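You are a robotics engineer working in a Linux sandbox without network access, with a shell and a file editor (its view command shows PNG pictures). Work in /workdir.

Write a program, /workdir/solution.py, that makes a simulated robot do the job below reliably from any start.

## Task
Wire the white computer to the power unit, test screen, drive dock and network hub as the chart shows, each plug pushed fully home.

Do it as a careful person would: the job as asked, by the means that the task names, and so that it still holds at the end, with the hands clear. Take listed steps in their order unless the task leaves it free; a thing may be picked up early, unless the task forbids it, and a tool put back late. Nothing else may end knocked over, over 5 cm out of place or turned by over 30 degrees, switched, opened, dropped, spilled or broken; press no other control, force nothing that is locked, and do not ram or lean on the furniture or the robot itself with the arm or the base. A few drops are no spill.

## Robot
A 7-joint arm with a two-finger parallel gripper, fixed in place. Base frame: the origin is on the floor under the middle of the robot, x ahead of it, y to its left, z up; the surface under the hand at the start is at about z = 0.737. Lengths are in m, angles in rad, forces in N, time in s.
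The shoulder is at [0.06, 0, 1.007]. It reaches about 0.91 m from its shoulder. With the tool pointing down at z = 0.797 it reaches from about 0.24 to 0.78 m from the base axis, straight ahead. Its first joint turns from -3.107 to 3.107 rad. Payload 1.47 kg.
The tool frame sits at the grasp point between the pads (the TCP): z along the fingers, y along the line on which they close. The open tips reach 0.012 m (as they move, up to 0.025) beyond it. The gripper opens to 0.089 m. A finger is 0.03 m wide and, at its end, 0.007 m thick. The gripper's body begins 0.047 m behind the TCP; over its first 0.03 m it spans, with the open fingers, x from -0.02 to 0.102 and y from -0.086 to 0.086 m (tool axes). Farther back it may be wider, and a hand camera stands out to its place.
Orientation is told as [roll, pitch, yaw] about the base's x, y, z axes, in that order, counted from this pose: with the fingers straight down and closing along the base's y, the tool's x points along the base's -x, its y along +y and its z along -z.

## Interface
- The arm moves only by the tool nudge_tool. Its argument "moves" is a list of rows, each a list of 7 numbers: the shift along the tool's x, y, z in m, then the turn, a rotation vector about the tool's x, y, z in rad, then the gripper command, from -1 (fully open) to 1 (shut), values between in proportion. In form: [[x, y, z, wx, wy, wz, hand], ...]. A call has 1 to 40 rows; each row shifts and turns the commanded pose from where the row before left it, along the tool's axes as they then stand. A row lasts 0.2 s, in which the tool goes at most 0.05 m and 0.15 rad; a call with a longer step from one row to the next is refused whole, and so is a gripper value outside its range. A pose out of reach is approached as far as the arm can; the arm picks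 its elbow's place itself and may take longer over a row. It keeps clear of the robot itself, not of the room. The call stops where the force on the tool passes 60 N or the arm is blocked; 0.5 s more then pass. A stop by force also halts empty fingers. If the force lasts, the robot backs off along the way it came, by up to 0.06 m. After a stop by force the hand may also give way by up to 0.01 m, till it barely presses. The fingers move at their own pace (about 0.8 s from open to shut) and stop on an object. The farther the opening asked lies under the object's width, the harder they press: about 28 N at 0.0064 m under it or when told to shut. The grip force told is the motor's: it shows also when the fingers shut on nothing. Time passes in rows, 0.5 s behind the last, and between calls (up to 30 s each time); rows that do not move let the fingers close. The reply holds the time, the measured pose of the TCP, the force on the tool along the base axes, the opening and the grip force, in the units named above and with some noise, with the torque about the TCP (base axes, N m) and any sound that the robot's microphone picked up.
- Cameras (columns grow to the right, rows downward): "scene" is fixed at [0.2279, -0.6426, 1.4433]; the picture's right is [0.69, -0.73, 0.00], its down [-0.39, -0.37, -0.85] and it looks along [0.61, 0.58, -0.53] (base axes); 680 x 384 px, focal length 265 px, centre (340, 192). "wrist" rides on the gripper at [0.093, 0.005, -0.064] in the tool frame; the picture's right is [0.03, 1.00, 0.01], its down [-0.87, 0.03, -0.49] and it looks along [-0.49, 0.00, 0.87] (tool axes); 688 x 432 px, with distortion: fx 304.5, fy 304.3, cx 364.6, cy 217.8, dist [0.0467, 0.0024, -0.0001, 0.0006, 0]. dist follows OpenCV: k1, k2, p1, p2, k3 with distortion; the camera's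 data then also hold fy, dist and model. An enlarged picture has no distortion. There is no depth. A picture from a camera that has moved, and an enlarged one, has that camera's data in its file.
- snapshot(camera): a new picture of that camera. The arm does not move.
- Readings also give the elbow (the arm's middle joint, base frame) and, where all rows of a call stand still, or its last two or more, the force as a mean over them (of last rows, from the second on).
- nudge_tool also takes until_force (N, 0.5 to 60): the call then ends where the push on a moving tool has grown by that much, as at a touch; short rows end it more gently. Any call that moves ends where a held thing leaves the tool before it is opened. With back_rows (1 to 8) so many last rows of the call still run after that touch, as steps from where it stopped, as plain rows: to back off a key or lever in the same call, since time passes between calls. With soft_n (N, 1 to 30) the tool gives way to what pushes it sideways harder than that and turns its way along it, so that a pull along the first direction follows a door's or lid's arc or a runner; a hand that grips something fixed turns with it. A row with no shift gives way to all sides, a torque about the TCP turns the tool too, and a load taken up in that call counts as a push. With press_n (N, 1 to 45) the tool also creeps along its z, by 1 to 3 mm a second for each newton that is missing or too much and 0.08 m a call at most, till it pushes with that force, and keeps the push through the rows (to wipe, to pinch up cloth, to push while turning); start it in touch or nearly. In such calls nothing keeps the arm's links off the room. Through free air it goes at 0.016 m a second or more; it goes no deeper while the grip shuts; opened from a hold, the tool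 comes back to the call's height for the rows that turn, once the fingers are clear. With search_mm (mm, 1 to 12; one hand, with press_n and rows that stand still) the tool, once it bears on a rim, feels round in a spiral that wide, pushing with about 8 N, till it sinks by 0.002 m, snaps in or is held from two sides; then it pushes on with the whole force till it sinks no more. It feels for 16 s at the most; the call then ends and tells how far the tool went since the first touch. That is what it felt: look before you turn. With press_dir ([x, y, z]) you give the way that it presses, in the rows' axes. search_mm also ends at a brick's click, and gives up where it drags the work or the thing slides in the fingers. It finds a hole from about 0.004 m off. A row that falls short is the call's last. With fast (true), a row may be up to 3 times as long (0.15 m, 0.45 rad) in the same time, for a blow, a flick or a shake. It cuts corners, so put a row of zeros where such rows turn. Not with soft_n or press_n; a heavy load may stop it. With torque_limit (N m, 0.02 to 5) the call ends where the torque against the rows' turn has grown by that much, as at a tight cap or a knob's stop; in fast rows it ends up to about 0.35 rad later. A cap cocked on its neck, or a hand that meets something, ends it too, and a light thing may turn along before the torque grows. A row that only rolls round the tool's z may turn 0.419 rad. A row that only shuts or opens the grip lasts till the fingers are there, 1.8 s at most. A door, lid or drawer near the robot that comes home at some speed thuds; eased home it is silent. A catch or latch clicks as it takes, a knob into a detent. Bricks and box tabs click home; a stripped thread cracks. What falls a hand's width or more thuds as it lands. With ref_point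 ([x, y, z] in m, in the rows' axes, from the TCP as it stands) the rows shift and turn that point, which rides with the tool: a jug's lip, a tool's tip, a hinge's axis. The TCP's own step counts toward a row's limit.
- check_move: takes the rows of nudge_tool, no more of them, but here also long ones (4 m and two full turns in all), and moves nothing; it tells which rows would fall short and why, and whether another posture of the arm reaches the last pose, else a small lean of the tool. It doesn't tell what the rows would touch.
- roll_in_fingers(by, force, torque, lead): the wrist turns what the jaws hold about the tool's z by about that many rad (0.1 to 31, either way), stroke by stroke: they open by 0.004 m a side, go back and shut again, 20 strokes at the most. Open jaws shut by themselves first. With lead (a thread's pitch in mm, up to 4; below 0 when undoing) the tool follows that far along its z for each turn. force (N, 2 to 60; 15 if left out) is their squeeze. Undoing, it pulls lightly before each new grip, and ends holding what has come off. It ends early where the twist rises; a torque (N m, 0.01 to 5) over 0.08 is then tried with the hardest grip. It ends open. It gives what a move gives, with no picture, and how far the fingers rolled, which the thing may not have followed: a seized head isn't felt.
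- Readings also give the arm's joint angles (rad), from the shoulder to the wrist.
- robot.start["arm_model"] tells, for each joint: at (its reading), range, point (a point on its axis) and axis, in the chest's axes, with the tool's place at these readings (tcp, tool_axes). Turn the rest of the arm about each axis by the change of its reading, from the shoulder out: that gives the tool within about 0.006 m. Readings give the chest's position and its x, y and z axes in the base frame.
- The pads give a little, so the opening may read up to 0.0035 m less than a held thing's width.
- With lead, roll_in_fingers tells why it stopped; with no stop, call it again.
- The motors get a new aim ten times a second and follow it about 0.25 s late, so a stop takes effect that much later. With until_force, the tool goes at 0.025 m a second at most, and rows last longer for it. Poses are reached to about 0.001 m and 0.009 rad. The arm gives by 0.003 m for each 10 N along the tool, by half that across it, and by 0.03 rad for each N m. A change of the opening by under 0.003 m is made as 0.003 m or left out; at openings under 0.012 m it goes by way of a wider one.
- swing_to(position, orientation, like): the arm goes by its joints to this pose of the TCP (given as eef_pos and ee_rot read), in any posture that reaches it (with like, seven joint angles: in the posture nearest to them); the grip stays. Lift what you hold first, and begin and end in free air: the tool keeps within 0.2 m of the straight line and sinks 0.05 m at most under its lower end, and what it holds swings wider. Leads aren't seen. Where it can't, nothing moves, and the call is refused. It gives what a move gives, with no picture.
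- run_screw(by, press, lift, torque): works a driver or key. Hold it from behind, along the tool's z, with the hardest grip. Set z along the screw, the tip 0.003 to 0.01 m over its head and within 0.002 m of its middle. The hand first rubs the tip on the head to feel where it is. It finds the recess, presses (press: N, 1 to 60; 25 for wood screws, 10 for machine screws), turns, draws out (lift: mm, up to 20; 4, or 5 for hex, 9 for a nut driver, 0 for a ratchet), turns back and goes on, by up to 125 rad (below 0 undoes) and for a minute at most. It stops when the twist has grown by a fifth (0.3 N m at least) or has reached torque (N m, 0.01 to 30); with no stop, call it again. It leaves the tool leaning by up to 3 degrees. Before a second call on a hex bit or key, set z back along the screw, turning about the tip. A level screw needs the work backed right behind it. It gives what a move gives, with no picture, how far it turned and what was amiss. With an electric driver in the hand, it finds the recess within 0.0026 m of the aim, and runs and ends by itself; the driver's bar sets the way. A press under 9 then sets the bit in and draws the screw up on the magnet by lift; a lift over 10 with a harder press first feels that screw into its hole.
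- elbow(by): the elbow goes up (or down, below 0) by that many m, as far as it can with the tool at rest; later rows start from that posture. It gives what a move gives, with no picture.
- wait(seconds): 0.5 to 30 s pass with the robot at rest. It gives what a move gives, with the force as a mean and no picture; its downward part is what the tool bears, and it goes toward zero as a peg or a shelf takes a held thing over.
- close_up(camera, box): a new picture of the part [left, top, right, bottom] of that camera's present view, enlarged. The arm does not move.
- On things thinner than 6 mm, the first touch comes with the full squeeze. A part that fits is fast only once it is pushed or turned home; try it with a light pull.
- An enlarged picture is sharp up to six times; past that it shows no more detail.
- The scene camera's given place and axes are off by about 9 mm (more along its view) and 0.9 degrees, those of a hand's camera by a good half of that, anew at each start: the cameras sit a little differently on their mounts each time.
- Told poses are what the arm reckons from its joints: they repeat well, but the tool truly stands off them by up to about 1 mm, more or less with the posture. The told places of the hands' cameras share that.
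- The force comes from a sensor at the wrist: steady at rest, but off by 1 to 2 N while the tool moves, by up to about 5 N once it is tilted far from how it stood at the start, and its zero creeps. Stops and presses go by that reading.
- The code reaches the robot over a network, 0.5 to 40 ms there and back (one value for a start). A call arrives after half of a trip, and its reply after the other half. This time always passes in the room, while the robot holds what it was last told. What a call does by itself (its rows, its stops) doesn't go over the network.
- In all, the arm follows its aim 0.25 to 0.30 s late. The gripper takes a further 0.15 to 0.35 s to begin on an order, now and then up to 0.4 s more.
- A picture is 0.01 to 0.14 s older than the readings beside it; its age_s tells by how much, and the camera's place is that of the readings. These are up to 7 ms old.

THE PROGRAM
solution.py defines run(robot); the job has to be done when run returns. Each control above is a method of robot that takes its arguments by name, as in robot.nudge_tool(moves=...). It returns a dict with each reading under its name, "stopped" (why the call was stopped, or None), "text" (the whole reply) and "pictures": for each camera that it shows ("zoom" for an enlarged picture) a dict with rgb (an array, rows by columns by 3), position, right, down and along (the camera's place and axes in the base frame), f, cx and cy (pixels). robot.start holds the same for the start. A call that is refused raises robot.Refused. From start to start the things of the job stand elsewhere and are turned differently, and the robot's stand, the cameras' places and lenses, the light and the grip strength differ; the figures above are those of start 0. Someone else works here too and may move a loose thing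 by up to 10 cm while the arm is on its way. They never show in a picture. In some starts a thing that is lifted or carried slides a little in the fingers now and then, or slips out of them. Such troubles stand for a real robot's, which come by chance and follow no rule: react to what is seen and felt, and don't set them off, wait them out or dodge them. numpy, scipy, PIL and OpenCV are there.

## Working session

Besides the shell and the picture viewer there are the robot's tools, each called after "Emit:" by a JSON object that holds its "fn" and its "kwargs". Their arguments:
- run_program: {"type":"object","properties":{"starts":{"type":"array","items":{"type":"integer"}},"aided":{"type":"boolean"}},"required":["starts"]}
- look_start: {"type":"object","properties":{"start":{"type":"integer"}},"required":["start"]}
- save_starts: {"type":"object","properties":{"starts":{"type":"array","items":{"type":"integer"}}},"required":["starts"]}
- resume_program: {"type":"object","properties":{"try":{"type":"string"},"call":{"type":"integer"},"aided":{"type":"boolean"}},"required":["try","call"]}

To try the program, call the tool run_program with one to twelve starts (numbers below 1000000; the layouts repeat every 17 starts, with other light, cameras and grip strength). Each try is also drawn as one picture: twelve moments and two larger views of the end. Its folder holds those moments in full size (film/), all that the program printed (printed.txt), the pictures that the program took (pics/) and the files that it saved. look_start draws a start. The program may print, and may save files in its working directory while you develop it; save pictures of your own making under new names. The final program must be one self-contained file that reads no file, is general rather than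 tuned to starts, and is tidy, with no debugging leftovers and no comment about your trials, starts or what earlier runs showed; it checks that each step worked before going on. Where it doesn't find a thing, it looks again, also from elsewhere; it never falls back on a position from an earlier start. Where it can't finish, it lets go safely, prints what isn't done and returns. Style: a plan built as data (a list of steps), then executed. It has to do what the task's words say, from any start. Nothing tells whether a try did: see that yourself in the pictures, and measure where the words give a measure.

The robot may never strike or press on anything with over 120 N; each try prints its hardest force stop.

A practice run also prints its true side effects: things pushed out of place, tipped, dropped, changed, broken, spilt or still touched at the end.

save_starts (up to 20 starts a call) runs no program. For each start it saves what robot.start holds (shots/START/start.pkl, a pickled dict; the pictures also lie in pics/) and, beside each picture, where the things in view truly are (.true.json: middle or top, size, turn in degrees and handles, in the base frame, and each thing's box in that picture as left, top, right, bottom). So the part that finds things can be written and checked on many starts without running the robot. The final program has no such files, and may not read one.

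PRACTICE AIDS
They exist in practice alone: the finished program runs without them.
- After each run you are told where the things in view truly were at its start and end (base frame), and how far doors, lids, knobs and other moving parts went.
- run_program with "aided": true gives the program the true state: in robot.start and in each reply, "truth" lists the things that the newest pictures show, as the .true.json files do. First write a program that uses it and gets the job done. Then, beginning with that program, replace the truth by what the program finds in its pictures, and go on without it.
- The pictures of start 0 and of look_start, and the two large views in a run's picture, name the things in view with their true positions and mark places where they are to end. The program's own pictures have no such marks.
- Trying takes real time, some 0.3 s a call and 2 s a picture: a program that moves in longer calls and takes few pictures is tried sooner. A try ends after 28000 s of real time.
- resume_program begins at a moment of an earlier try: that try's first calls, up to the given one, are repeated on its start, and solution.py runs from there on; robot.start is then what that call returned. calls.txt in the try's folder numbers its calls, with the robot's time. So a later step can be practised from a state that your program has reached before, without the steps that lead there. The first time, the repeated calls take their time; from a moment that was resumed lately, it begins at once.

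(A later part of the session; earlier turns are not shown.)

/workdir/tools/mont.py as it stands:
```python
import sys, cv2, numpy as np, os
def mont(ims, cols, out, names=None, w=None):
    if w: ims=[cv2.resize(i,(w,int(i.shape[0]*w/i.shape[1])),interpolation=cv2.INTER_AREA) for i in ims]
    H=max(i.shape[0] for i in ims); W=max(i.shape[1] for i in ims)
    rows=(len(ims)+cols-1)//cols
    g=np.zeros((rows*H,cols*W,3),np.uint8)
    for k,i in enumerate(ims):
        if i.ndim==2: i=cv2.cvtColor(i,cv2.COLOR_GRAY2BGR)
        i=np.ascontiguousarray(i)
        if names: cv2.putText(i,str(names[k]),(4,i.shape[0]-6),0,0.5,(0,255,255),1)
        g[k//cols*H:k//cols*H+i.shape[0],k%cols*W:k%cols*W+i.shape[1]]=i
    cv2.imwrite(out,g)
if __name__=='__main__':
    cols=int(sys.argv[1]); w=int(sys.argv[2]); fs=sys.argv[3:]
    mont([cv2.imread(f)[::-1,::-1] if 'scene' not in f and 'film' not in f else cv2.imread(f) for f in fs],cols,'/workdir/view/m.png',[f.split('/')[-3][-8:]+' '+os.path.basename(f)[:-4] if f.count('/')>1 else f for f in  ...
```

View /workdir/view/m.png

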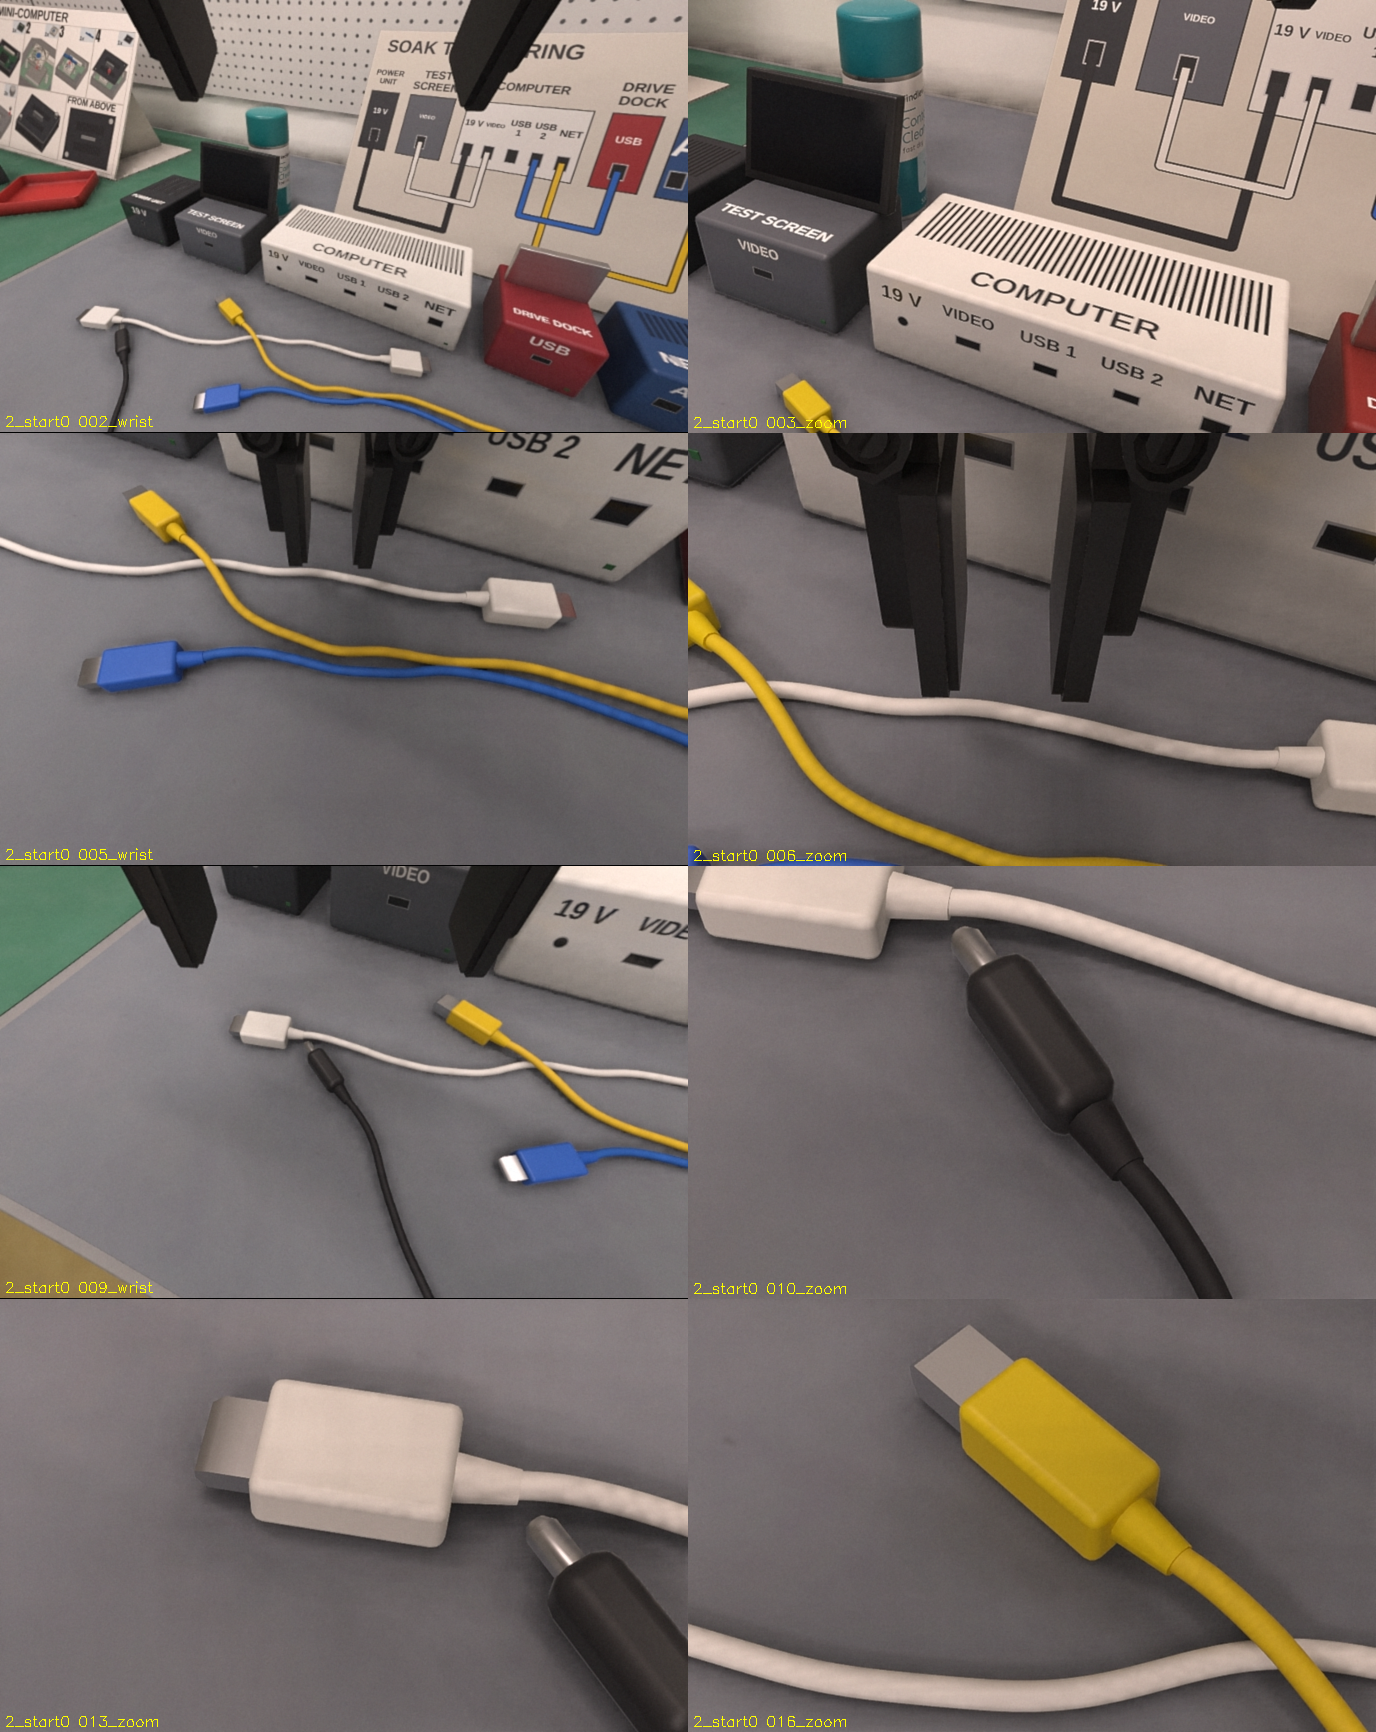

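```bash
cd /workdir && cat > /tmp/b.py <<'E'
import json, numpy as np, cv2, pickle
np.set_printoptions(precision=4,suppress=True,linewidth=200)
def cam(f): return json.load(open(f))
def ray(c,uv,W=688,H=432):
    u,v=W-1-uv[0],H-1-uv[1]
    K=np.array([[c['f'],0,c['cx']],[0,c.get('fy',c['f']),c['cy']],[0,0,1]])
    x,y=cv2.undistortPoints(np.array([[[u,v]]],float),K,np.array(c.get('dist',[0]*5),float)).ravel()
    d=x*np.array(c['right'])+y*np.array(c['down'])+np.array(c['along'])
    return np.array(c['position']),d/np.linalg.norm(d)
def tri(rs):
    A=sum(np.eye(3)-np.outer(d,d) for o,d in rs); b=sum((np.eye(3)-np.outer(d,d))@o for o,d in rs)
    return np.linalg.solve(A,b)
P='runs/002_start0/pics/'
c0,c2,c5,c9=[cam(P+f'{k:03d}_wrist.json') for k in (0,2,5,9)]
print('19V',tri([ray(c0,(339,160)),ray(c2,(279,268)),ray(c9,(560,942-866))]))
print('vid',tri([ray(c0,(365,165)),ray(c2,(311,279)),ray(c9,(643,960-866))]))
print('usb2',tri([ray(c0,(422,176)),ray(c2,(390,306)),ray(c5,(505,487-433))]))
print('net',tri([ray(c0,(451,182)),ray(c2,(435,321)),ray(c5,(620,511-433))]))
print('scr',tri([ray(c0,(277,149)),ray(c2,(208,244)),ray(c9,(398,902-866))]))
print('dock',tri([ray(c0,(511,196)),ray(c2,(541,359))]))
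print('hubA',tri([ray(c0,(570,203)),ray(c2,(667,405))]))
def atz(r,z): return r[0]+r[1]*(z-r[0][2])/r[1][2]
print('pow',atz(ray(c0,(214,137)),0.77),'hubB',atz(ray(c0,(599,208)),0.77))
E
python3 /tmp/b.py
```

```text
19V [0.7047 0.2401 0.7716]
vid [0.6949 0.197  0.7726]
usb2 [0.6762 0.1052 0.7722]
net [0.6672 0.0603 0.7722]
scr [0.7231 0.3459 0.7737]
dock [ 0.6182 -0.0029  0.8097]
hubA [ 0.6109 -0.0799  0.8039]
pow [0.7471 0.4562 0.77  ] hubB [ 0.6256 -0.1516  0.77  ]
```

Emit:
{"fn": "save_starts", "kwargs": {"starts": [17,18,19,34,35,36,31,48,1700,170001,999999]}}

```text
shots/17: start.pkl, pics/000_scene.true.json, pics/000_wrist.true.json
shots/18: start.pkl, pics/000_scene.true.json, pics/000_wrist.true.json
shots/19: start.pkl, pics/000_scene.true.json, pics/000_wrist.true.json
shots/34: start.pkl, pics/000_scene.true.json, pics/000_wrist.true.json
shots/35: start.pkl, pics/000_scene.true.json, pics/000_wrist.true.json
shots/36: start.pkl, pics/000_scene.true.json, pics/000_wrist.true.json
shots/31: start.pkl, pics/000_scene.true.json, pics/000_wrist.true.json
shots/48: start.pkl, pics/000_scene.true.json, pics/000_wrist.true.json
shots/1700: start.pkl, pics/000_scene.true.json, pics/000_wrist.true.json
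shots/170001: start.pkl, pics/000_scene.true.json, pics/000_wrist.true.json
shots/999999: start.pkl, pics/000_scene.true.json, pics/000_wrist.true.json
```

```bash
cd /workdir && python3 tools/mont.py 3 460 $(for s in 0 17 34 1 18 35 14 31 48 1700 170001 999999; do echo shots/$s/pics/000_wrist.png; done); python3 - <<'E'
import json
for s in (0,17,34,1700,14,31,48):
    T={}
    for c in ('wrist','scene'):
        for t in json.load(open(f'/workdir/shots/{s}/pics/000_{c}.true.json'))['things']:
            T[(t['name'],tuple(t['centre']))]=t
    print(s,[(k[0][:3],k[1]) for k in sorted(T) if 'plug' in k[0]][:5])
E
```

```text
0 [('bla', (0.443, 0.024, 0.743)), ('bla', (0.589, 0.364, 0.743)), ('blu', (0.511, -0.046, 0.742)), ('blu', (0.562, 0.239, 0.742)), ('whi', (0.61, 0.409, 0.742))]
17 [('bla', (0.443, 0.023, 0.743)), ('bla', (0.588, 0.362, 0.743)), ('blu', (0.509, -0.043, 0.742)), ('blu', (0.561, 0.239, 0.742)), ('whi', (0.61, 0.409, 0.742))]
34 [('bla', (0.443, 0.024, 0.743)), ('bla', (0.588, 0.362, 0.743)), ('blu', (0.51, -0.045, 0.742)), ('blu', (0.562, 0.239, 0.742)), ('whi', (0.61, 0.409, 0.742))]
1700 [('bla', (0.443, 0.031, 0.743)), ('bla', (0.589, 0.368, 0.743)), ('blu', (0.508, -0.039, 0.742)), ('blu', (0.56, 0.238, 0.742)), ('whi', (0.61, 0.409, 0.742))]
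14 [('bla', (0.182, 0.569, 0.752)), ('bla', (0.269, 0.194, 0.752)), ('blu', (0.428, 0.435, 0.751)), ('blu', (0.433, 0.126, 0.751)), ('whi', (0.317, 0.247, 0.751))]
31 [('blu', (0.429, 0.436, 0.751)), ('blu', (0.434, 0.127, 0.751)), ('whi', (0.312, 0.251, 0.751)), ('whi', (0.355, 0.56, 0.751)), ('yel', (0.35, 0.367, 0.752))]
48 [('bla', (0.184, 0.567, 0.752)), ('bla', (0.265, 0.197, 0.752)), ('blu', (0.428, 0.436, 0.751)), ('blu', (0.433, 0.127, 0.751)), ('whi', (0.311, 0.252, 0.751))]
```

View /workdir/view/m.png

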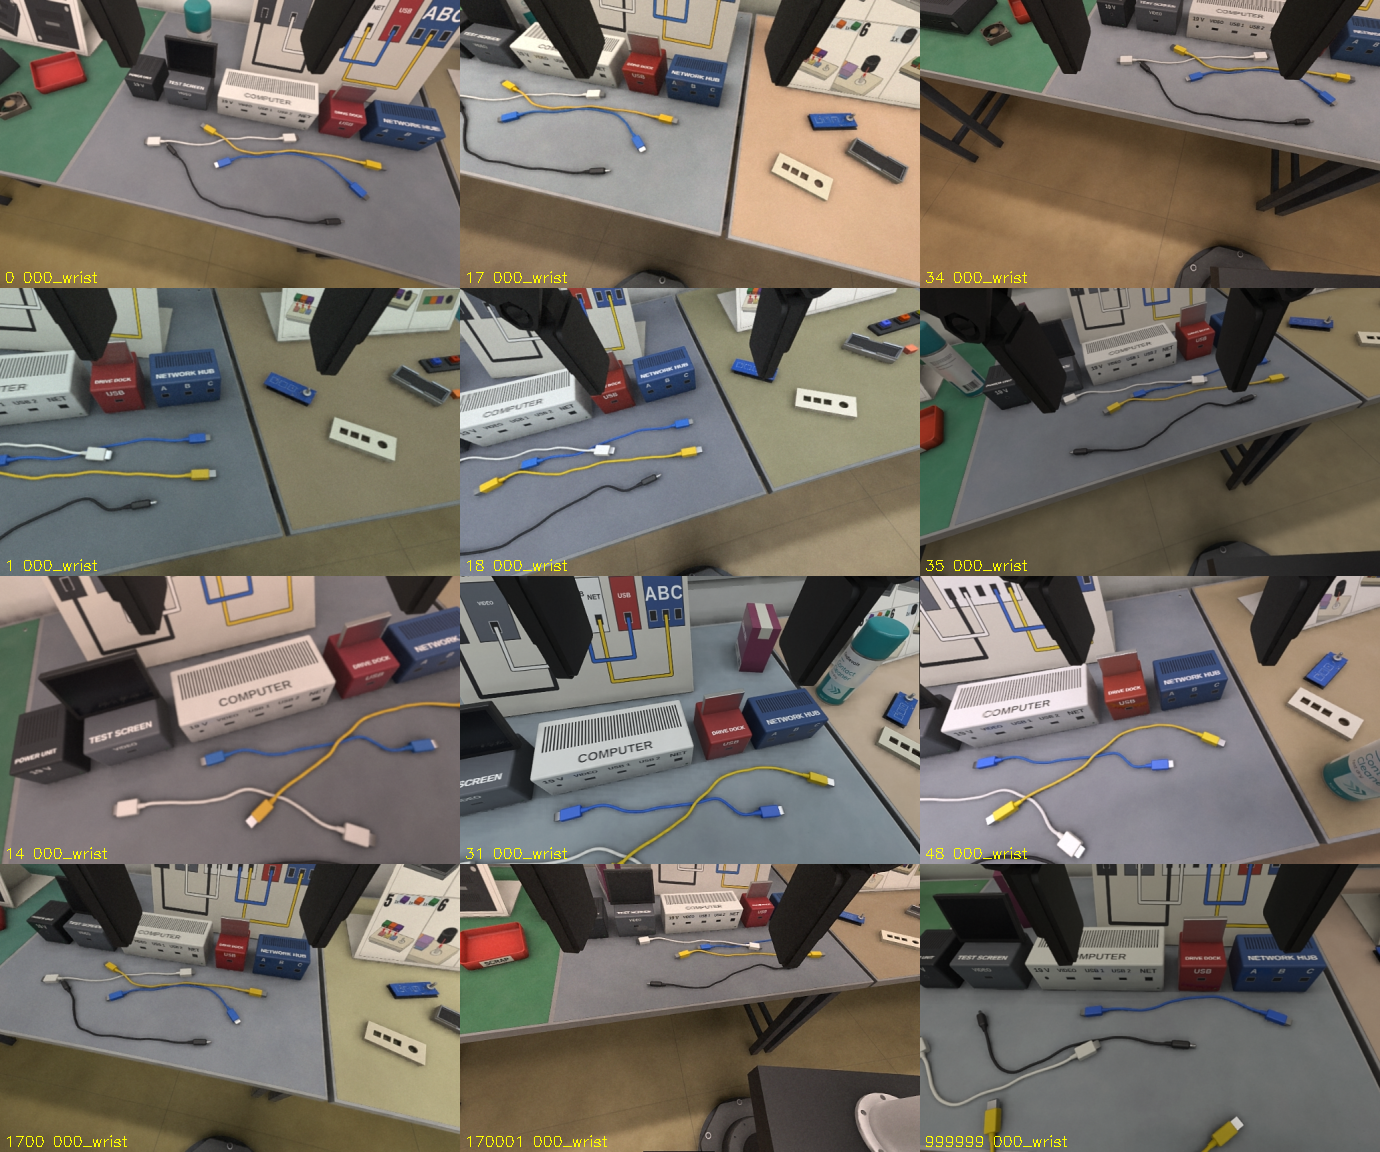

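```bash
cd /workdir && cat > tools/explib.py <<'E'
import numpy as np, cv2, pickle, time, json
from scipy.spatial.transform import Rotation as Rot
np.set_printoptions(precision=4,suppress=True,linewidth=200)
R0=np.diag([-1,1,-1.])
LOG=open('log.txt','w')
def log(*a): print(*a,file=LOG,flush=True)
def ori(psi,th):
    h=np.array([np.cos(psi),np.sin(psi),0]); up=np.array([0,0,1.])
    z=np.sin(th)*h-np.cos(th)*up; x=np.cos(th)*h+np.sin(th)*up
    return np.column_stack([x,np.cross(z,x),z])
def gcmd(w): return float(np.clip(1-2*w/0.0889,-1,1))
class A:
    def __init__(s,robot):
        s.r=robot; s.last=robot.start; s.g=-1; s.n=0
    def pose(s):
        return np.array(s.last['eef_pos']), Rot.from_euler('xyz',s.last['ee_rot']).as_matrix()@R0
    def note(s,tag):
        l=s.last
        extra={k:v for k,v in l.items() if k not in ('text','pictures','truth','time_s','eef_pos','ee_rot','contact_force','wrist_torque','grip_width','grasp_force','joint angles','elbow','chest position','chest axes') and v is not None}
        log(tag,l['time_s'],l['eef_pos'],l['ee_rot'],'F',l['contact_force'],'T',l['wrist_torque'],'w',l['grip_width'],l['grasp_force'],'q',l['joint angles'],extra)
    def go(s,p,R=None,g=None,step=0.04,hold=0,**k):
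        if g is not None: s.g=g
        p0,Rc=s.pose()
        if R is None: R=Rc
        rv=Rot.from_matrix(Rc.T@R).as_rotvec()
        d=np.array(p)-p0
        n=int(max(1,np.ceil(np.linalg.norm(d)/step),np.ceil(np.linalg.norm(rv)/0.14)))
        rows=[]
        for i in range(n):
            rows.append([*(Rc.T@d/n),*(rv/n),s.g]); Rc=Rc@Rot.from_rotvec(rv/n).as_matrix()
        rows+=[[0]*6+[s.g]]*hold
        s.last=s.r.nudge_tool(moves=np.array(rows).tolist(),**k)
        s.note(f'go {np.array(p)} {k}')
    def still(s,n=1,g=None,**k):
        if g is not None: s.g=g
        s.last=s.r.nudge_tool(moves=[[0]*6+[s.g]]*n,**k); s.note(f'still {s.g} {k}')
    def swing(s,p,R,like):
        s.last=s.r.swing_to(position=list(map(float,p)),orientation=Rot.from_matrix(R@R0).as_euler('xyz').tolist(),like=like); s.note('swing')
    def pic(s,tag,box=None,camera='wrist'):
        r=s.r.snapshot(camera=camera) if box is None else s.r.close_up(camera=camera,box=[int(b) for b in box])
        p=dict(list(r['pictures'].values())[0])
        s.n+=1
        cv2.imwrite(f'v{s.n:03d}_{tag}.png',p['rgb'][:,:,::-1])
        d={k:v for k,v in p.items() if k!='rgb'}
        d['tool']=s.pose(); d['truth']=r.get('truth'); d['keys']=list(r); d['w']=s.last['grip_width']
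        pickle.dump(d,open(f'v{s.n:03d}_{tag}.pkl','wb'))
        return r
E
cat tools/explib.py > solution.py; cat >> solution.py <<'E'
def run(robot):
    a=A(robot)
    a.swing([0.33,0.18,1.17],ori(0,0.9),[0.5,-0.5,0,1.2,0,1.0,0])
    a.still(g=1)
    a.pic('A')
    a.go([0.36,0.0,1.15],ori(0.2,1.1),hold=2)
    a.pic('B')
    a.go([0.36,0.3,1.15],ori(0.0,1.1),hold=2)
    a.pic('C')
E
```

```text
(no output)
```

Emit:
{"fn": "run_program", "kwargs": {"starts": [1,2,14,16], "aided": true}}

```text
start 1: the program ran to its end; ended at 12 s after 7 calls; force stops 0; side effects: none; picture: runs/004_start1/film.png
truly, at the start (base frame, m): black lead middle [0.402, 0.252, 0.739]; black plug middle [0.359, 0.437, 0.742], turned -4.0 degrees; black plug middle [0.451, 0.072, 0.742], turned -168.0 degrees; yellow lead middle [0.497, 0.181, 0.739]; yellow plug middle [0.469, 0.37, 0.742], turned 35.0 degrees; yellow plug middle [0.504, -0.016, 0.742], turned -174.0 degrees; white lead middle [0.538, 0.326, 0.74]; white plug middle [0.519, 0.487, 0.741], turned 24.0 degrees; white plug middle [0.532, 0.162, 0.744], turned 178.0 degrees; blue lead middle [0.547, 0.154, 0.739]; blue plug middle [0.513, 0.31, 0.741], turned 13.0 degrees; blue plug middle [0.574, -0.002, 0.741], turned -172.0 degrees; blue circuit board middle [0.706, -0.184, 0.756], turned -119.0 degrees; rib rest middle [0.704, -0.187, 0.741], turned -119.0 degrees; cream top shell middle [0.592, -0.306, 0.741], turned -111.0 degrees
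truly, at the end (base frame, m): black lead middle [0.402, 0.252, 0.739]; black plug middle [0.359, 0.437, 0.742], turned -4.0 degrees; black plug middle [0.451, 0.072, 0.742], turned -168.0 degrees; yellow lead middle [0.497, 0.181, 0.739]; yellow plug middle [0.469, 0.37, 0.742], turned 35.0 degrees; yellow plug middle [0.504, -0.016, 0.742], turned -174.0 degrees; white lead middle [0.538, 0.326, 0.74]; white plug middle [0.519, 0.487, 0.741], turned 24.0 degrees; white plug middle [0.532, 0.162, 0.744], turned 178.0 degrees; blue lead middle [0.547, 0.154, 0.739]; blue plug middle [0.513, 0.31, 0.741], turned 13.0 degrees; blue plug middle [0.574, -0.002, 0.741], turned -172.0 degrees

start 2: the program ran to its end; ended at 11 s after 7 calls; force stops 0; side effects: none; picture: runs/004_start2/film.png
truly, at the start (base frame, m): black lead middle [0.404, 0.33, 0.739]; black plug middle [0.485, 0.158, 0.741], turned -133.0 degrees; yellow lead middle [0.384, 0.195, 0.739]; yellow plug middle [0.447, 0.377, 0.748], turned -29.0 degrees; yellow plug middle [0.363, 0.0, 0.742], turned 178.0 degrees; white lead middle [0.458, 0.501, 0.738]; white plug middle [0.545, 0.605, 0.741], turned -70.0 degrees; white plug middle [0.478, 0.352, 0.741], turned -142.0 degrees; blue lead middle [0.533, 0.152, 0.738]; blue plug middle [0.554, 0.307, 0.74], turned 2.0 degrees; blue plug middle [0.458, 0.023, 0.74], turned 131.0 degrees; contact cleaner can middle [0.757, -0.088, 0.823], turned -151.0 degrees
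truly, at the end (base frame, m): black lead middle [0.404, 0.33, 0.739]; black plug middle [0.378, 0.523, 0.741], turned -14.0 degrees; black plug middle [0.485, 0.158, 0.741], turned -133.0 degrees; yellow lead middle [0.384, 0.195, 0.739]; yellow plug middle [0.447, 0.377, 0.748], turned -29.0 degrees; yellow plug middle [0.363, 0.0, 0.742], turned 178.0 degrees; white lead middle [0.458, 0.501, 0.738]; white plug middle [0.545, 0.605, 0.741], turned -70.0 degrees; white plug middle [0.478, 0.352, 0.741], turned -142.0 degrees; blue lead middle [0.533, 0.152, 0.738]; blue plug middle [0.554, 0.307, 0.74], turned 2.0 degrees; blue plug middle [0.458, 0.023, 0.74], turned 131.0 degrees

start 14: the program ran to its end; ended at 11 s after 7 calls; force stops 0; side effects: none; picture: runs/004_start14/film.png
truly, at the start (base frame, m): black lead middle [0.253, 0.385, 0.749]; black plug middle [0.182, 0.569, 0.752], turned 13.0 degrees; black plug middle [0.269, 0.194, 0.752], turned 176.0 degrees; yellow lead middle [0.455, 0.206, 0.75]; yellow plug middle [0.348, 0.368, 0.752], turned 41.0 degrees; yellow plug middle [0.494, 0.024, 0.752], turned 171.0 degrees; white lead middle [0.361, 0.4, 0.749]; white plug middle [0.358, 0.562, 0.751], turned 7.0 degrees; white plug middle [0.317, 0.247, 0.751], turned 161.0 degrees; blue lead middle [0.439, 0.279, 0.748]; blue plug middle [0.428, 0.435, 0.751], turned 15.0 degrees; blue plug middle [0.433, 0.126, 0.751], turned -174.0 degrees; wiring chart middle [0.741, 0.477, 0.884], turned -78.0 degrees
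truly, at the end (base frame, m): black lead middle [0.253, 0.385, 0.749]; black plug middle [0.182, 0.569, 0.752], turned 13.0 degrees; black plug middle [0.269, 0.194, 0.752], turned 176.0 degrees; yellow lead middle [0.455, 0.206, 0.75]; yellow plug middle [0.348, 0.368, 0.752], turned 41.0 degrees; yellow plug middle [0.494, 0.024, 0.752], turned 171.0 degrees; white lead middle [0.361, 0.4, 0.749]; white plug middle [0.358, 0.562, 0.751], turned 7.0 degrees; white plug middle [0.317, 0.247, 0.751], turned 161.0 degrees; blue lead middle [0.439, 0.279, 0.748]; blue plug middle [0.428, 0.435, 0.751], turned 15.0 degrees; blue plug middle [0.433, 0.126, 0.751], turned -174.0 degrees

start 16: the program ran to its end; ended at 11 s after 7 calls; force stops 0; side effects: none; picture: runs/004_start16/film.png
truly, at the start (base frame, m): black lead middle [0.418, 0.364, 0.74]; black plug middle [0.28, 0.494, 0.741], turned 59.0 degrees; black plug middle [0.439, 0.194, 0.742], turned 156.0 degrees; yellow lead middle [0.455, 0.198, 0.739]; yellow plug middle [0.501, 0.374, 0.742], turned -16.0 degrees; yellow plug middle [0.437, 0.006, 0.742], turned 175.0 degrees; white lead middle [0.506, 0.392, 0.738]; white plug middle [0.48, 0.554, 0.741], turned 12.0 degrees; white plug middle [0.505, 0.23, 0.741], turned 173.0 degrees; blue lead middle [0.575, 0.141, 0.738]; blue plug middle [0.556, 0.299, 0.74], turned 5.0 degrees; blue plug middle [0.602, -0.016, 0.74], turned -169.0 degrees; cream top shell middle [0.621, -0.176, 0.74], turned -133.0 degrees
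truly, at the end (base frame, m): black lead middle [0.418, 0.364, 0.74]; black plug middle [0.28, 0.494, 0.741], turned 59.0 degrees; black plug middle [0.439, 0.194, 0.742], turned 156.0 degrees; yellow lead middle [0.455, 0.198, 0.739]; yellow plug middle [0.501, 0.374, 0.742], turned -16.0 degrees; yellow plug middle [0.437, 0.006, 0.742], turned 175.0 degrees; white lead middle [0.506, 0.392, 0.738]; white plug middle [0.48, 0.554, 0.741], turned 12.0 degrees; white plug middle [0.505, 0.23, 0.741], turned 173.0 degrees; blue lead middle [0.575, 0.141, 0.738]; blue plug middle [0.556, 0.299, 0.74], turned 5.0 degrees; blue plug middle [0.602, -0.016, 0.74], turned -169.0 degrees
```

```bash
cd /workdir; ls runs runs/*start14; cat runs/*start14/log.txt
```

```text
runs:
002_start0
004_start1
004_start14
004_start16
004_start2

runs/004_start14:
calls.txt
film
film.png
log.txt
pics
printed.txt
solution.py
v001_A.pkl
v001_A.png
v002_B.pkl
v002_B.png
v003_C.pkl
v003_C.png
swing 4.7 [0.33, 0.1797, 1.1704] [0.002, 0.899, -3.136] F [1.4, -1.0, -0.8] T [0.1, 0.04, 0.12] w 0.0889 0.1 q [0.991, -0.99, 0.035, 2.525, -0.775, 1.164, 1.168] {}
still 1 {} 6.2 [0.33, 0.1797, 1.1704] [0.002, 0.897, -3.136] F [1.2, -1.0, -0.7] T [0.09, 0.04, 0.12] w 0.0 22.4 q [0.991, -0.99, 0.035, 2.525, -0.775, 1.164, 1.168] {'mean force': [1.42, -1.03, -0.78], "joints allow a turn about the tool's z of": [2.618, -4.538]}
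go [0.36 0.   1.15] {} 8.2 [0.3592, 0.0007, 1.1494] [-0.009, 1.104, -2.955] F [1.6, -1.6, -0.8] T [0.14, 0.01, 0.26] w 0.0 22.9 q [0.92, -1.803, -0.482, 2.854, -1.11, 1.096, 0.574] {'mean force': [1.47, -2.29, -1.01], "joints allow a turn about the tool's z of": [3.84, -3.665]}
go [0.36 0.3  1.15] {} 10.8 [0.3595, 0.3001, 1.1487] [0.011, 1.098, -3.131] F [1.5, -1.5, -1.2] T [0.1, -0.07, 0.2] w 0.0 23.1 q [0.965, -0.576, 0.182, 2.41, -1.073, 1.028, 1.606] {'mean force': [1.9, -0.96, -0.98], "joints allow a turn about the tool's z of": [1.745, -4.712]}
```

```bash
cd /workdir && python3 tools/mont.py 3 520 runs/004_start{1,2,14,16}/v00*.png
```

```text
(no output)
```

View /workdir/view/m.png

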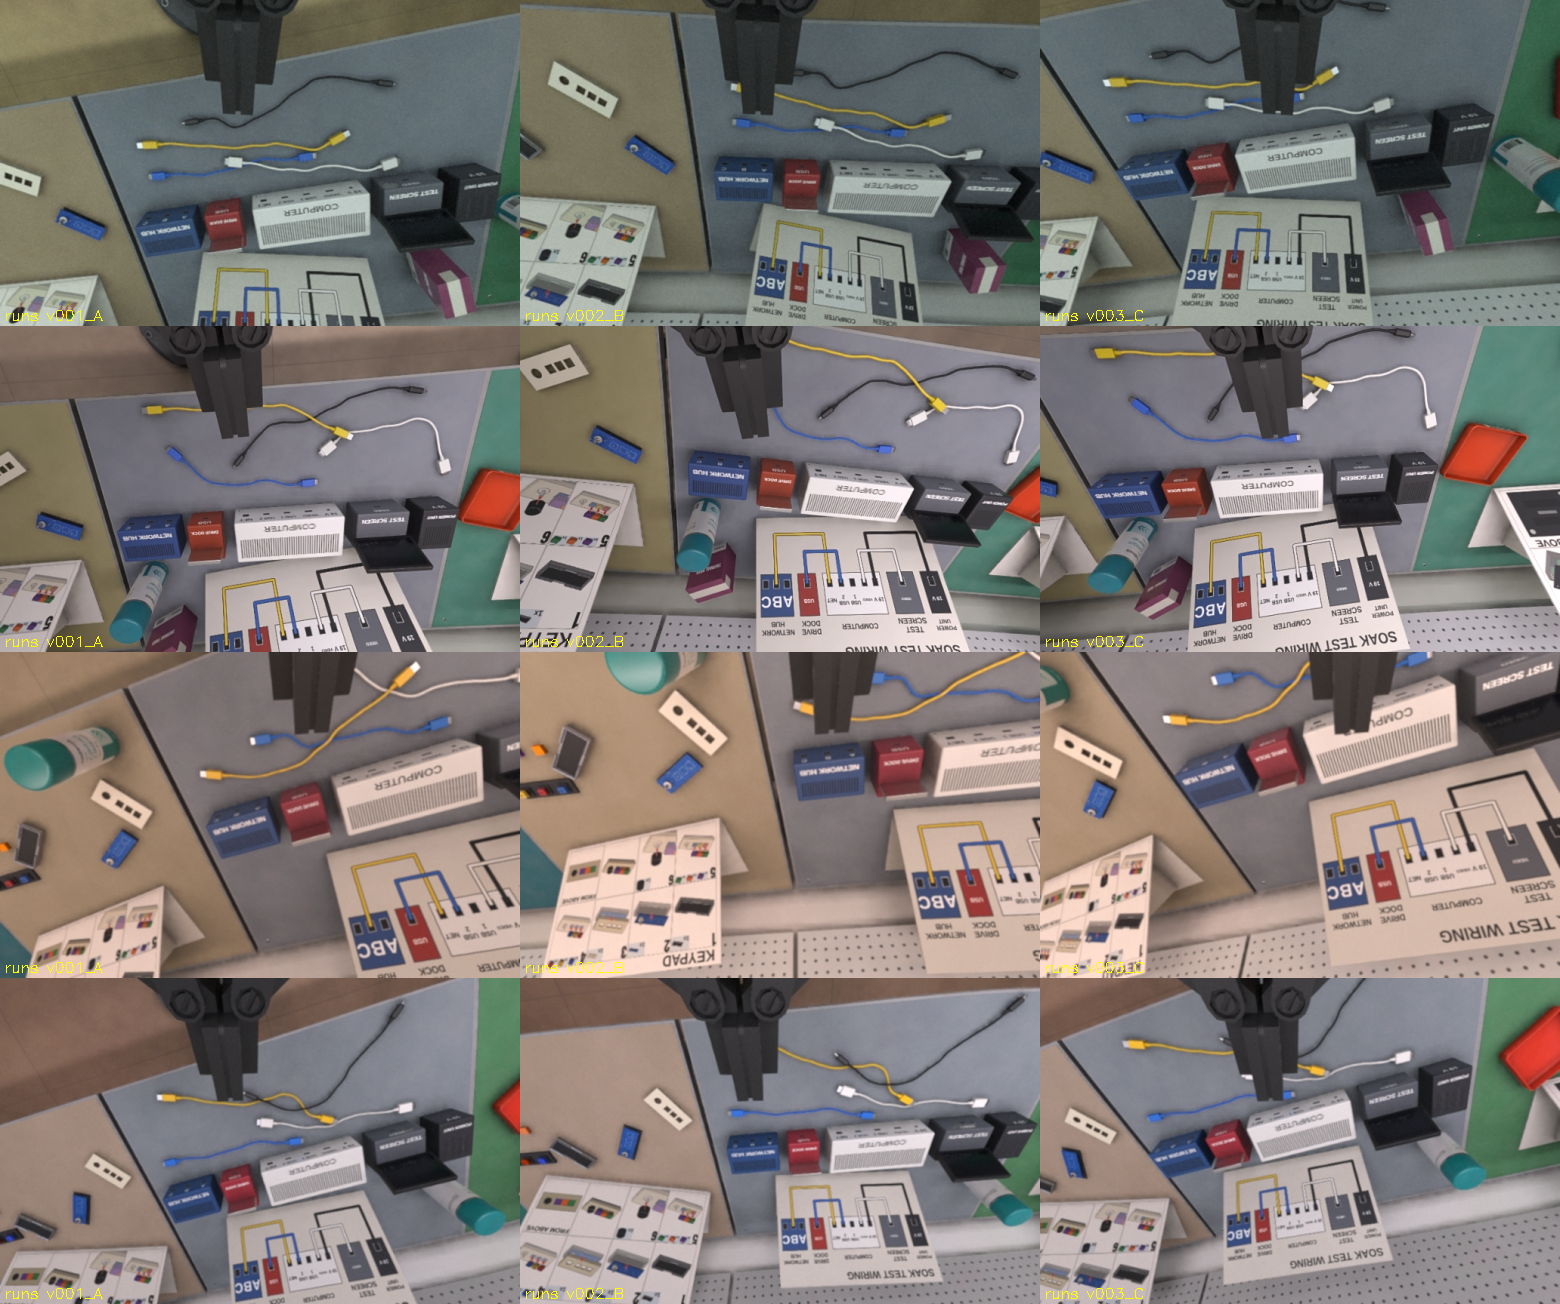

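```bash
cd /workdir && sed -i "s/cv2.imread(f)\[::-1,::-1\] if 'scene' not in f and 'film' not in f else cv2.imread(f)/cv2.imread(f)/; s/f.split('\/')\[-3\]\[-8:\]/f.split('\/')[1][-8:]/" tools/mont.py && cat >> tools/explib.py <<'E'
    def mount(s):
        st=s.r.start; p=st['pictures']['wrist'] if 'wrist' in st.get('pictures',{}) else s.r.snapshot(camera='wrist')['pictures']['wrist']
        P,R=s.pose()
        s.ct=R.T@(p['position']-P); s.cR=R.T@np.column_stack([p['right'],p['down'],p['along']]); s.K=(p['f'],p['cx'],p['cy'])
    def zoom(s,tag,X,k):
        P,R=s.pose(); c=s.cR.T@(R.T@(np.array(X)-P)-s.ct)
        u=s.K[1]+s.K[0]*c[0]/c[2]; v=s.K[2]+s.K[0]*c[1]/c[2]
        w,h=688/k,432/k
        l=np.clip(u-w/2,0,688-w); t=np.clip(v-h/2,0,432-h)
        return s.pic(tag,[l,t,l+w,t+h])
E
cat tools/explib.py > solution.py; cat >> solution.py <<'E'
def run(robot):
    a=A(robot); a.mount()
    psi=-0.2056; O=np.array([0.6856,0.151,0.772]); h=np.array([np.cos(psi),np.sin(psi),0]); l=np.array([-h[1],h[0],0]); up=np.array([0,0,1.])
    a.swing(O-0.2*h+0.2*up,ori(psi,0.8),[0.5,-0.5,0,1.8,0,1.0,0])
    a.still(g=gcmd(0.03))
    a.pic('over')
    for n,u in dict(pow=0.305,scr=0.2,c19=0.092,vid=0.046,usb1=0,usb2=-0.046,net=-0.092,dock=-0.18,hubB=-0.305).items():
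        X=O+u*l
        a.go(X-0.11*h+0.04*up,ori(psi,0.85),hold=2)
        a.pic(n+'_w'); a.zoom(n+'_z',X,5)
    X=O-0.2*h+0.32*l; X[2]=0.80
    for th in (0,0.5,0.8):
        for w in (0.015,0.035):
            a.go([X[0],X[1],0.785],ori(psi,th),g=gcmd(w),hold=5)
            a.go([X[0],X[1],0.745],step=0.002,until_force=4)
            a.still(3)
    a.go([X[0],X[1],0.80])
E
```

```text
(no output)
```

Emit:
{"fn": "run_program", "kwargs": {"starts": [0], "aided": true}}

```text
start 0: the program crashed; ended at 0 s after 1 calls; force stops 0; side effects: none; picture: runs/005_start0/film.png
truly, at the start (base frame, m): black lead middle [0.476, 0.214, 0.74]; black plug middle [0.589, 0.364, 0.743], turned -45.0 degrees; black plug middle [0.443, 0.024, 0.743], turned -175.0 degrees; yellow lead middle [0.597, 0.097, 0.74]; yellow plug middle [0.649, 0.278, 0.744], turned -32.0 degrees; yellow plug middle [0.569, -0.096, 0.743], turned 165.0 degrees; white lead middle [0.621, 0.245, 0.74]; white plug middle [0.61, 0.409, 0.742], turned 4.0 degrees; white plug middle [0.634, 0.081, 0.742], turned -175.0 degrees; blue lead middle [0.577, 0.085, 0.74]; blue plug middle [0.562, 0.239, 0.742], turned 23.0 degrees; blue plug middle [0.511, -0.046, 0.742], turned 127.0 degrees
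truly, at the end (base frame, m): black lead middle [0.476, 0.214, 0.74]; black plug middle [0.589, 0.364, 0.743], turned -45.0 degrees; black plug middle [0.443, 0.024, 0.743], turned -175.0 degrees; yellow lead middle [0.597, 0.097, 0.74]; yellow plug middle [0.649, 0.278, 0.744], turned -32.0 degrees; yellow plug middle [0.569, -0.096, 0.743], turned 165.0 degrees; white lead middle [0.621, 0.245, 0.74]; white plug middle [0.61, 0.409, 0.742], turned 4.0 degrees; white plug middle [0.634, 0.081, 0.742], turned -175.0 degrees; blue lead middle [0.577, 0.085, 0.74]; blue plug middle [0.562, 0.239, 0.742], turned 23.0 degrees; blue plug middle [0.511, -0.046, 0.742], turned 127.0 degrees
Traceback (most recent call last):
  File "solution.py", line 61, in run
    a.swing(O-0.2*h+0.2*up,ori(psi,0.8),[0.5,-0.5,0,1.8,0,1.0,0])
    ~~~~~~~^^^^^^^^^^^^^^^^^^^^^^^^^^^^^^^^^^^^^^^^^^^^^^^^^^^^^^
  File "solution.py", line 38, in swing
    s.last=s.r.swing_to(position=list(map(float,p)),orientation=Rot.from_matrix(R@R0).as_euler('xyz').tolist(),like=like); s.note('swing')
           ~~~~~~~~~~~~^^^^^^^^^^^^^^^^^^^^^^^^^^^^^^^^^^^^^^^^^^^^^^^^^^^^^^^^^^^^^^^^^^^^^^^^^^^^^^^^^^^^^^^^^^^^^^^^^^
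Refused: it found no way there; nothing moved
```

```bash
cd /workdir; D=$(ls -d runs/* | tail -1); cut -c1-330 $D/log.txt | sed "s/\"joints allow a turn about the tool's z of\": \[[^]]*\]//"; python3 tools/mont.py 3 520 $D/v*_z.png $D/v*pow_w.png $D/v*usb1_w.png $D/v*hubB_w.png
```

```text
[ WARN:0@0.009] global loadsave.cpp:275 findDecoder imread_('runs/005_start0/v*_z.png'): can't open/read file: check file path/integrity
[ WARN:0@0.009] global loadsave.cpp:275 findDecoder imread_('runs/005_start0/v*pow_w.png'): can't open/read file: check file path/integrity
[ WARN:0@0.009] global loadsave.cpp:275 findDecoder imread_('runs/005_start0/v*usb1_w.png'): can't open/read file: check file path/integrity
[ WARN:0@0.009] global loadsave.cpp:275 findDecoder imread_('runs/005_start0/v*hubB_w.png'): can't open/read file: check file path/integrity
Traceback (most recent call last):
  File "/workdir/tools/mont.py", line 15, in <module>
    mont([cv2.imread(f) for f in fs],cols,'/workdir/view/m.png',[f.split('/')[1][-8:]+' '+os.path.basename(f)[:-4] if f.count('/')>1 else f for f in fs],w or None)
    ~~~~^^^^^^^^^^^^^^^^^^^^^^^^^^^^^^^^^^^^^^^^^^^^^^^^^^^^^^^^^^^^^^^^^^^^^^^^^^^^^^^^^^^^^^^^^^^^^^^^^^^^^^^^^^^^^^^^^^^^^^^^^^^^^^^^^^^^^^^^^^^^^^^^^^^^^^^^^^^
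  File "/workdir/tools/mont.py", line 3, in mont
    if w: ims=[cv2.resize(i,(w,int(i.shape[0]*w/i.shape[1])),interpolation=cv2.INTER_AREA) for i in ims]
                                   ^^^^^^^
AttributeError: 'NoneType' object has no attribute 'shape'
```

View /workdir/view/m.png

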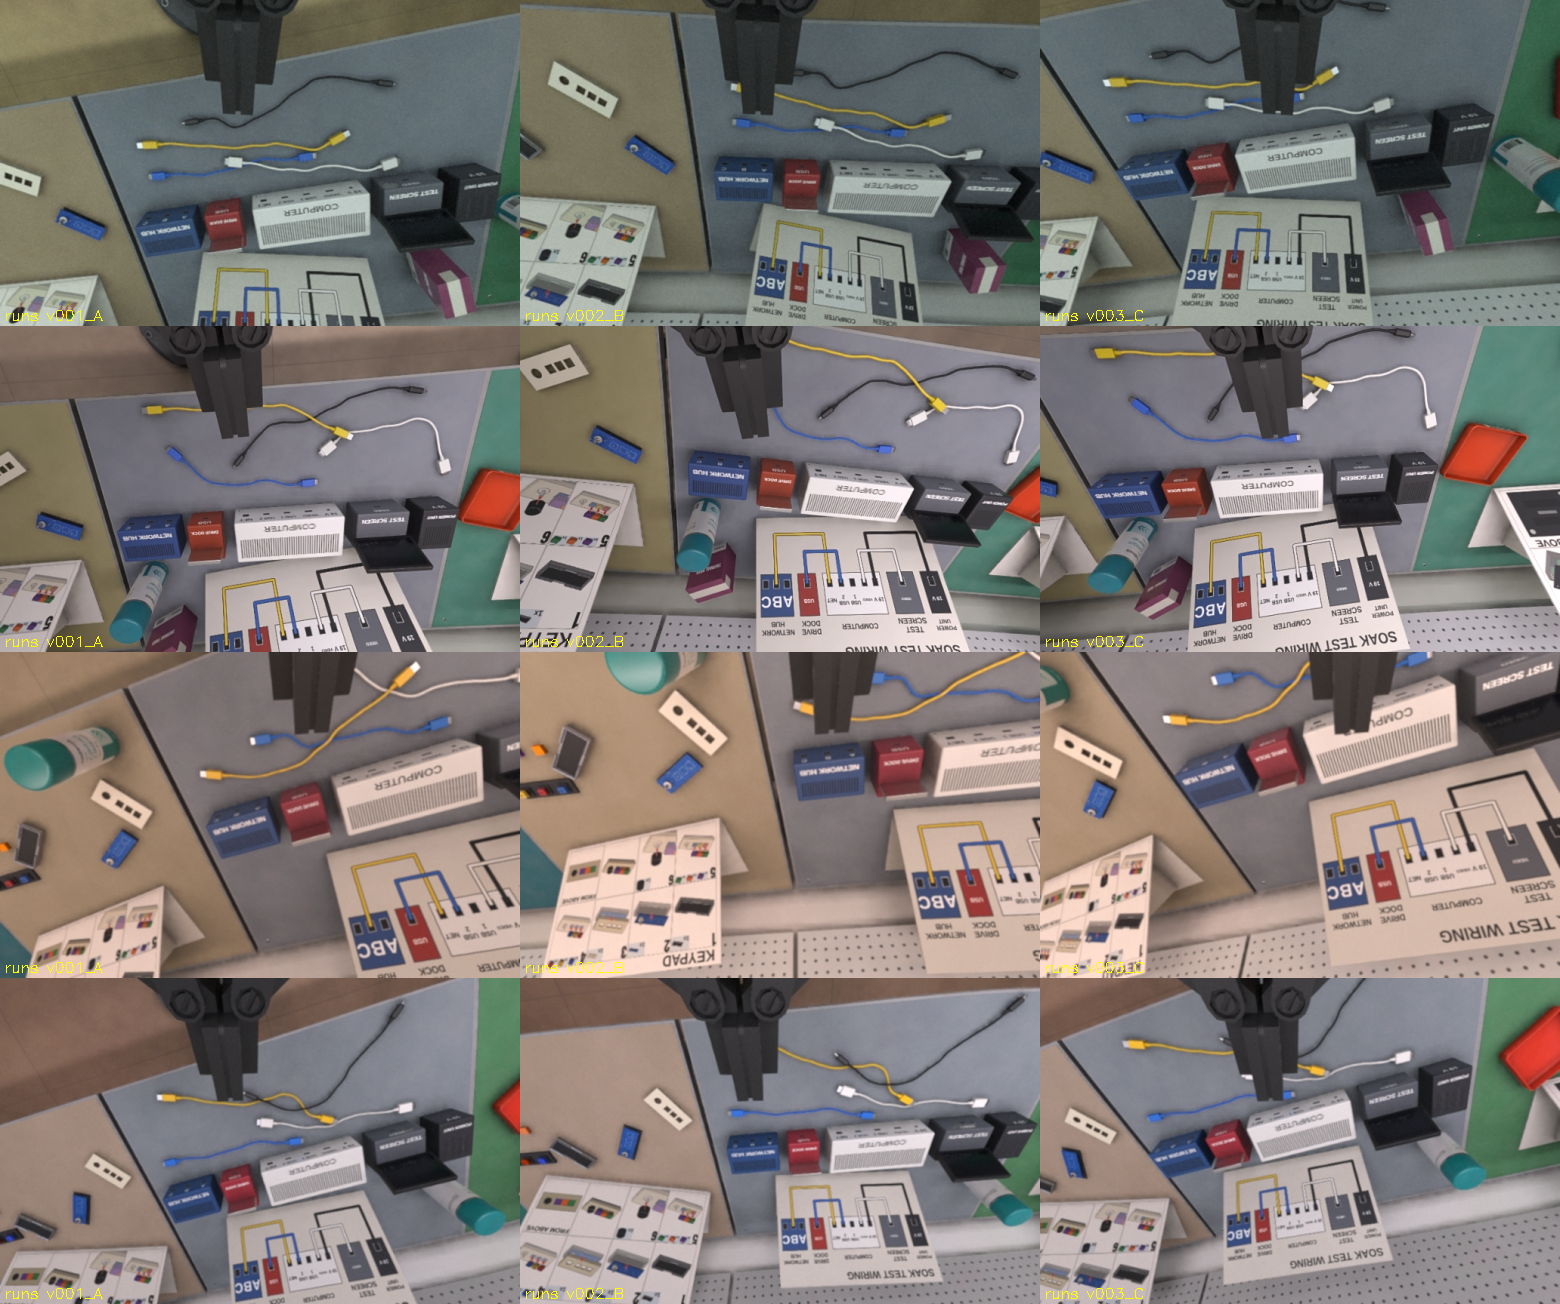

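```bash
cd /workdir && cat >> tools/explib.py <<'E'
    def unwind(s):
        q=s.last['joint angles'][6]; n=int(abs(q)/0.4)+1
        s.last=s.r.nudge_tool(moves=[[0,0,0,0,0,-q/n,s.g]]*n); s.note('unwind')
E
python3 - <<'E'
s=open('solution.py').read()
s=open('tools/explib.py').read()+s[s.index('def run'):].replace("a.swing(O-0.2*h+0.2*up,ori(psi,0.8),[0.5,-0.5,0,1.8,0,1.0,0])","a.unwind(); a.go(O-0.2*h+0.2*up,ori(psi,0.8))")
open('solution.py','w').write(s)
E
```

```text
(no output)
```

Emit:
{"fn": "run_program", "kwargs": {"starts": [0], "aided": true}}

```text
start 0: the program ran to its end; ended at 64 s after 50 calls; force stops 0; side effects: none; picture: runs/006_start0/film.png
truly, at the start (base frame, m): black lead middle [0.476, 0.214, 0.74]; black plug middle [0.589, 0.364, 0.743], turned -45.0 degrees; black plug middle [0.443, 0.024, 0.743], turned -175.0 degrees; yellow lead middle [0.597, 0.097, 0.74]; yellow plug middle [0.649, 0.278, 0.744], turned -32.0 degrees; yellow plug middle [0.569, -0.096, 0.743], turned 165.0 degrees; white lead middle [0.621, 0.245, 0.74]; white plug middle [0.61, 0.409, 0.742], turned 4.0 degrees; white plug middle [0.634, 0.081, 0.742], turned -175.0 degrees; blue lead middle [0.577, 0.085, 0.74]; blue plug middle [0.562, 0.239, 0.742], turned 23.0 degrees; blue plug middle [0.511, -0.046, 0.742], turned 127.0 degrees
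truly, at the end (base frame, m): black lead middle [0.476, 0.214, 0.74]; black plug middle [0.589, 0.364, 0.743], turned -45.0 degrees; black plug middle [0.443, 0.024, 0.743], turned -175.0 degrees; yellow lead middle [0.597, 0.097, 0.74]; yellow plug middle [0.649, 0.278, 0.744], turned -32.0 degrees; yellow plug middle [0.569, -0.096, 0.743], turned 165.0 degrees; white lead middle [0.621, 0.245, 0.74]; white plug middle [0.61, 0.409, 0.742], turned 4.0 degrees; white plug middle [0.634, 0.081, 0.742], turned -175.0 degrees; blue lead middle [0.577, 0.085, 0.74]; blue plug middle [0.562, 0.239, 0.742], turned 23.0 degrees; blue plug middle [0.511, -0.046, 0.742], turned 127.0 degrees; broken fan middle [0.7, 0.779, 0.745], turned -48.0 degrees; scrap tray middle [0.821, 0.71, 0.749], turned -149.0 degrees; contact cleaner can middle [0.885, 0.315, 0.825], turned 4.0 degrees
```

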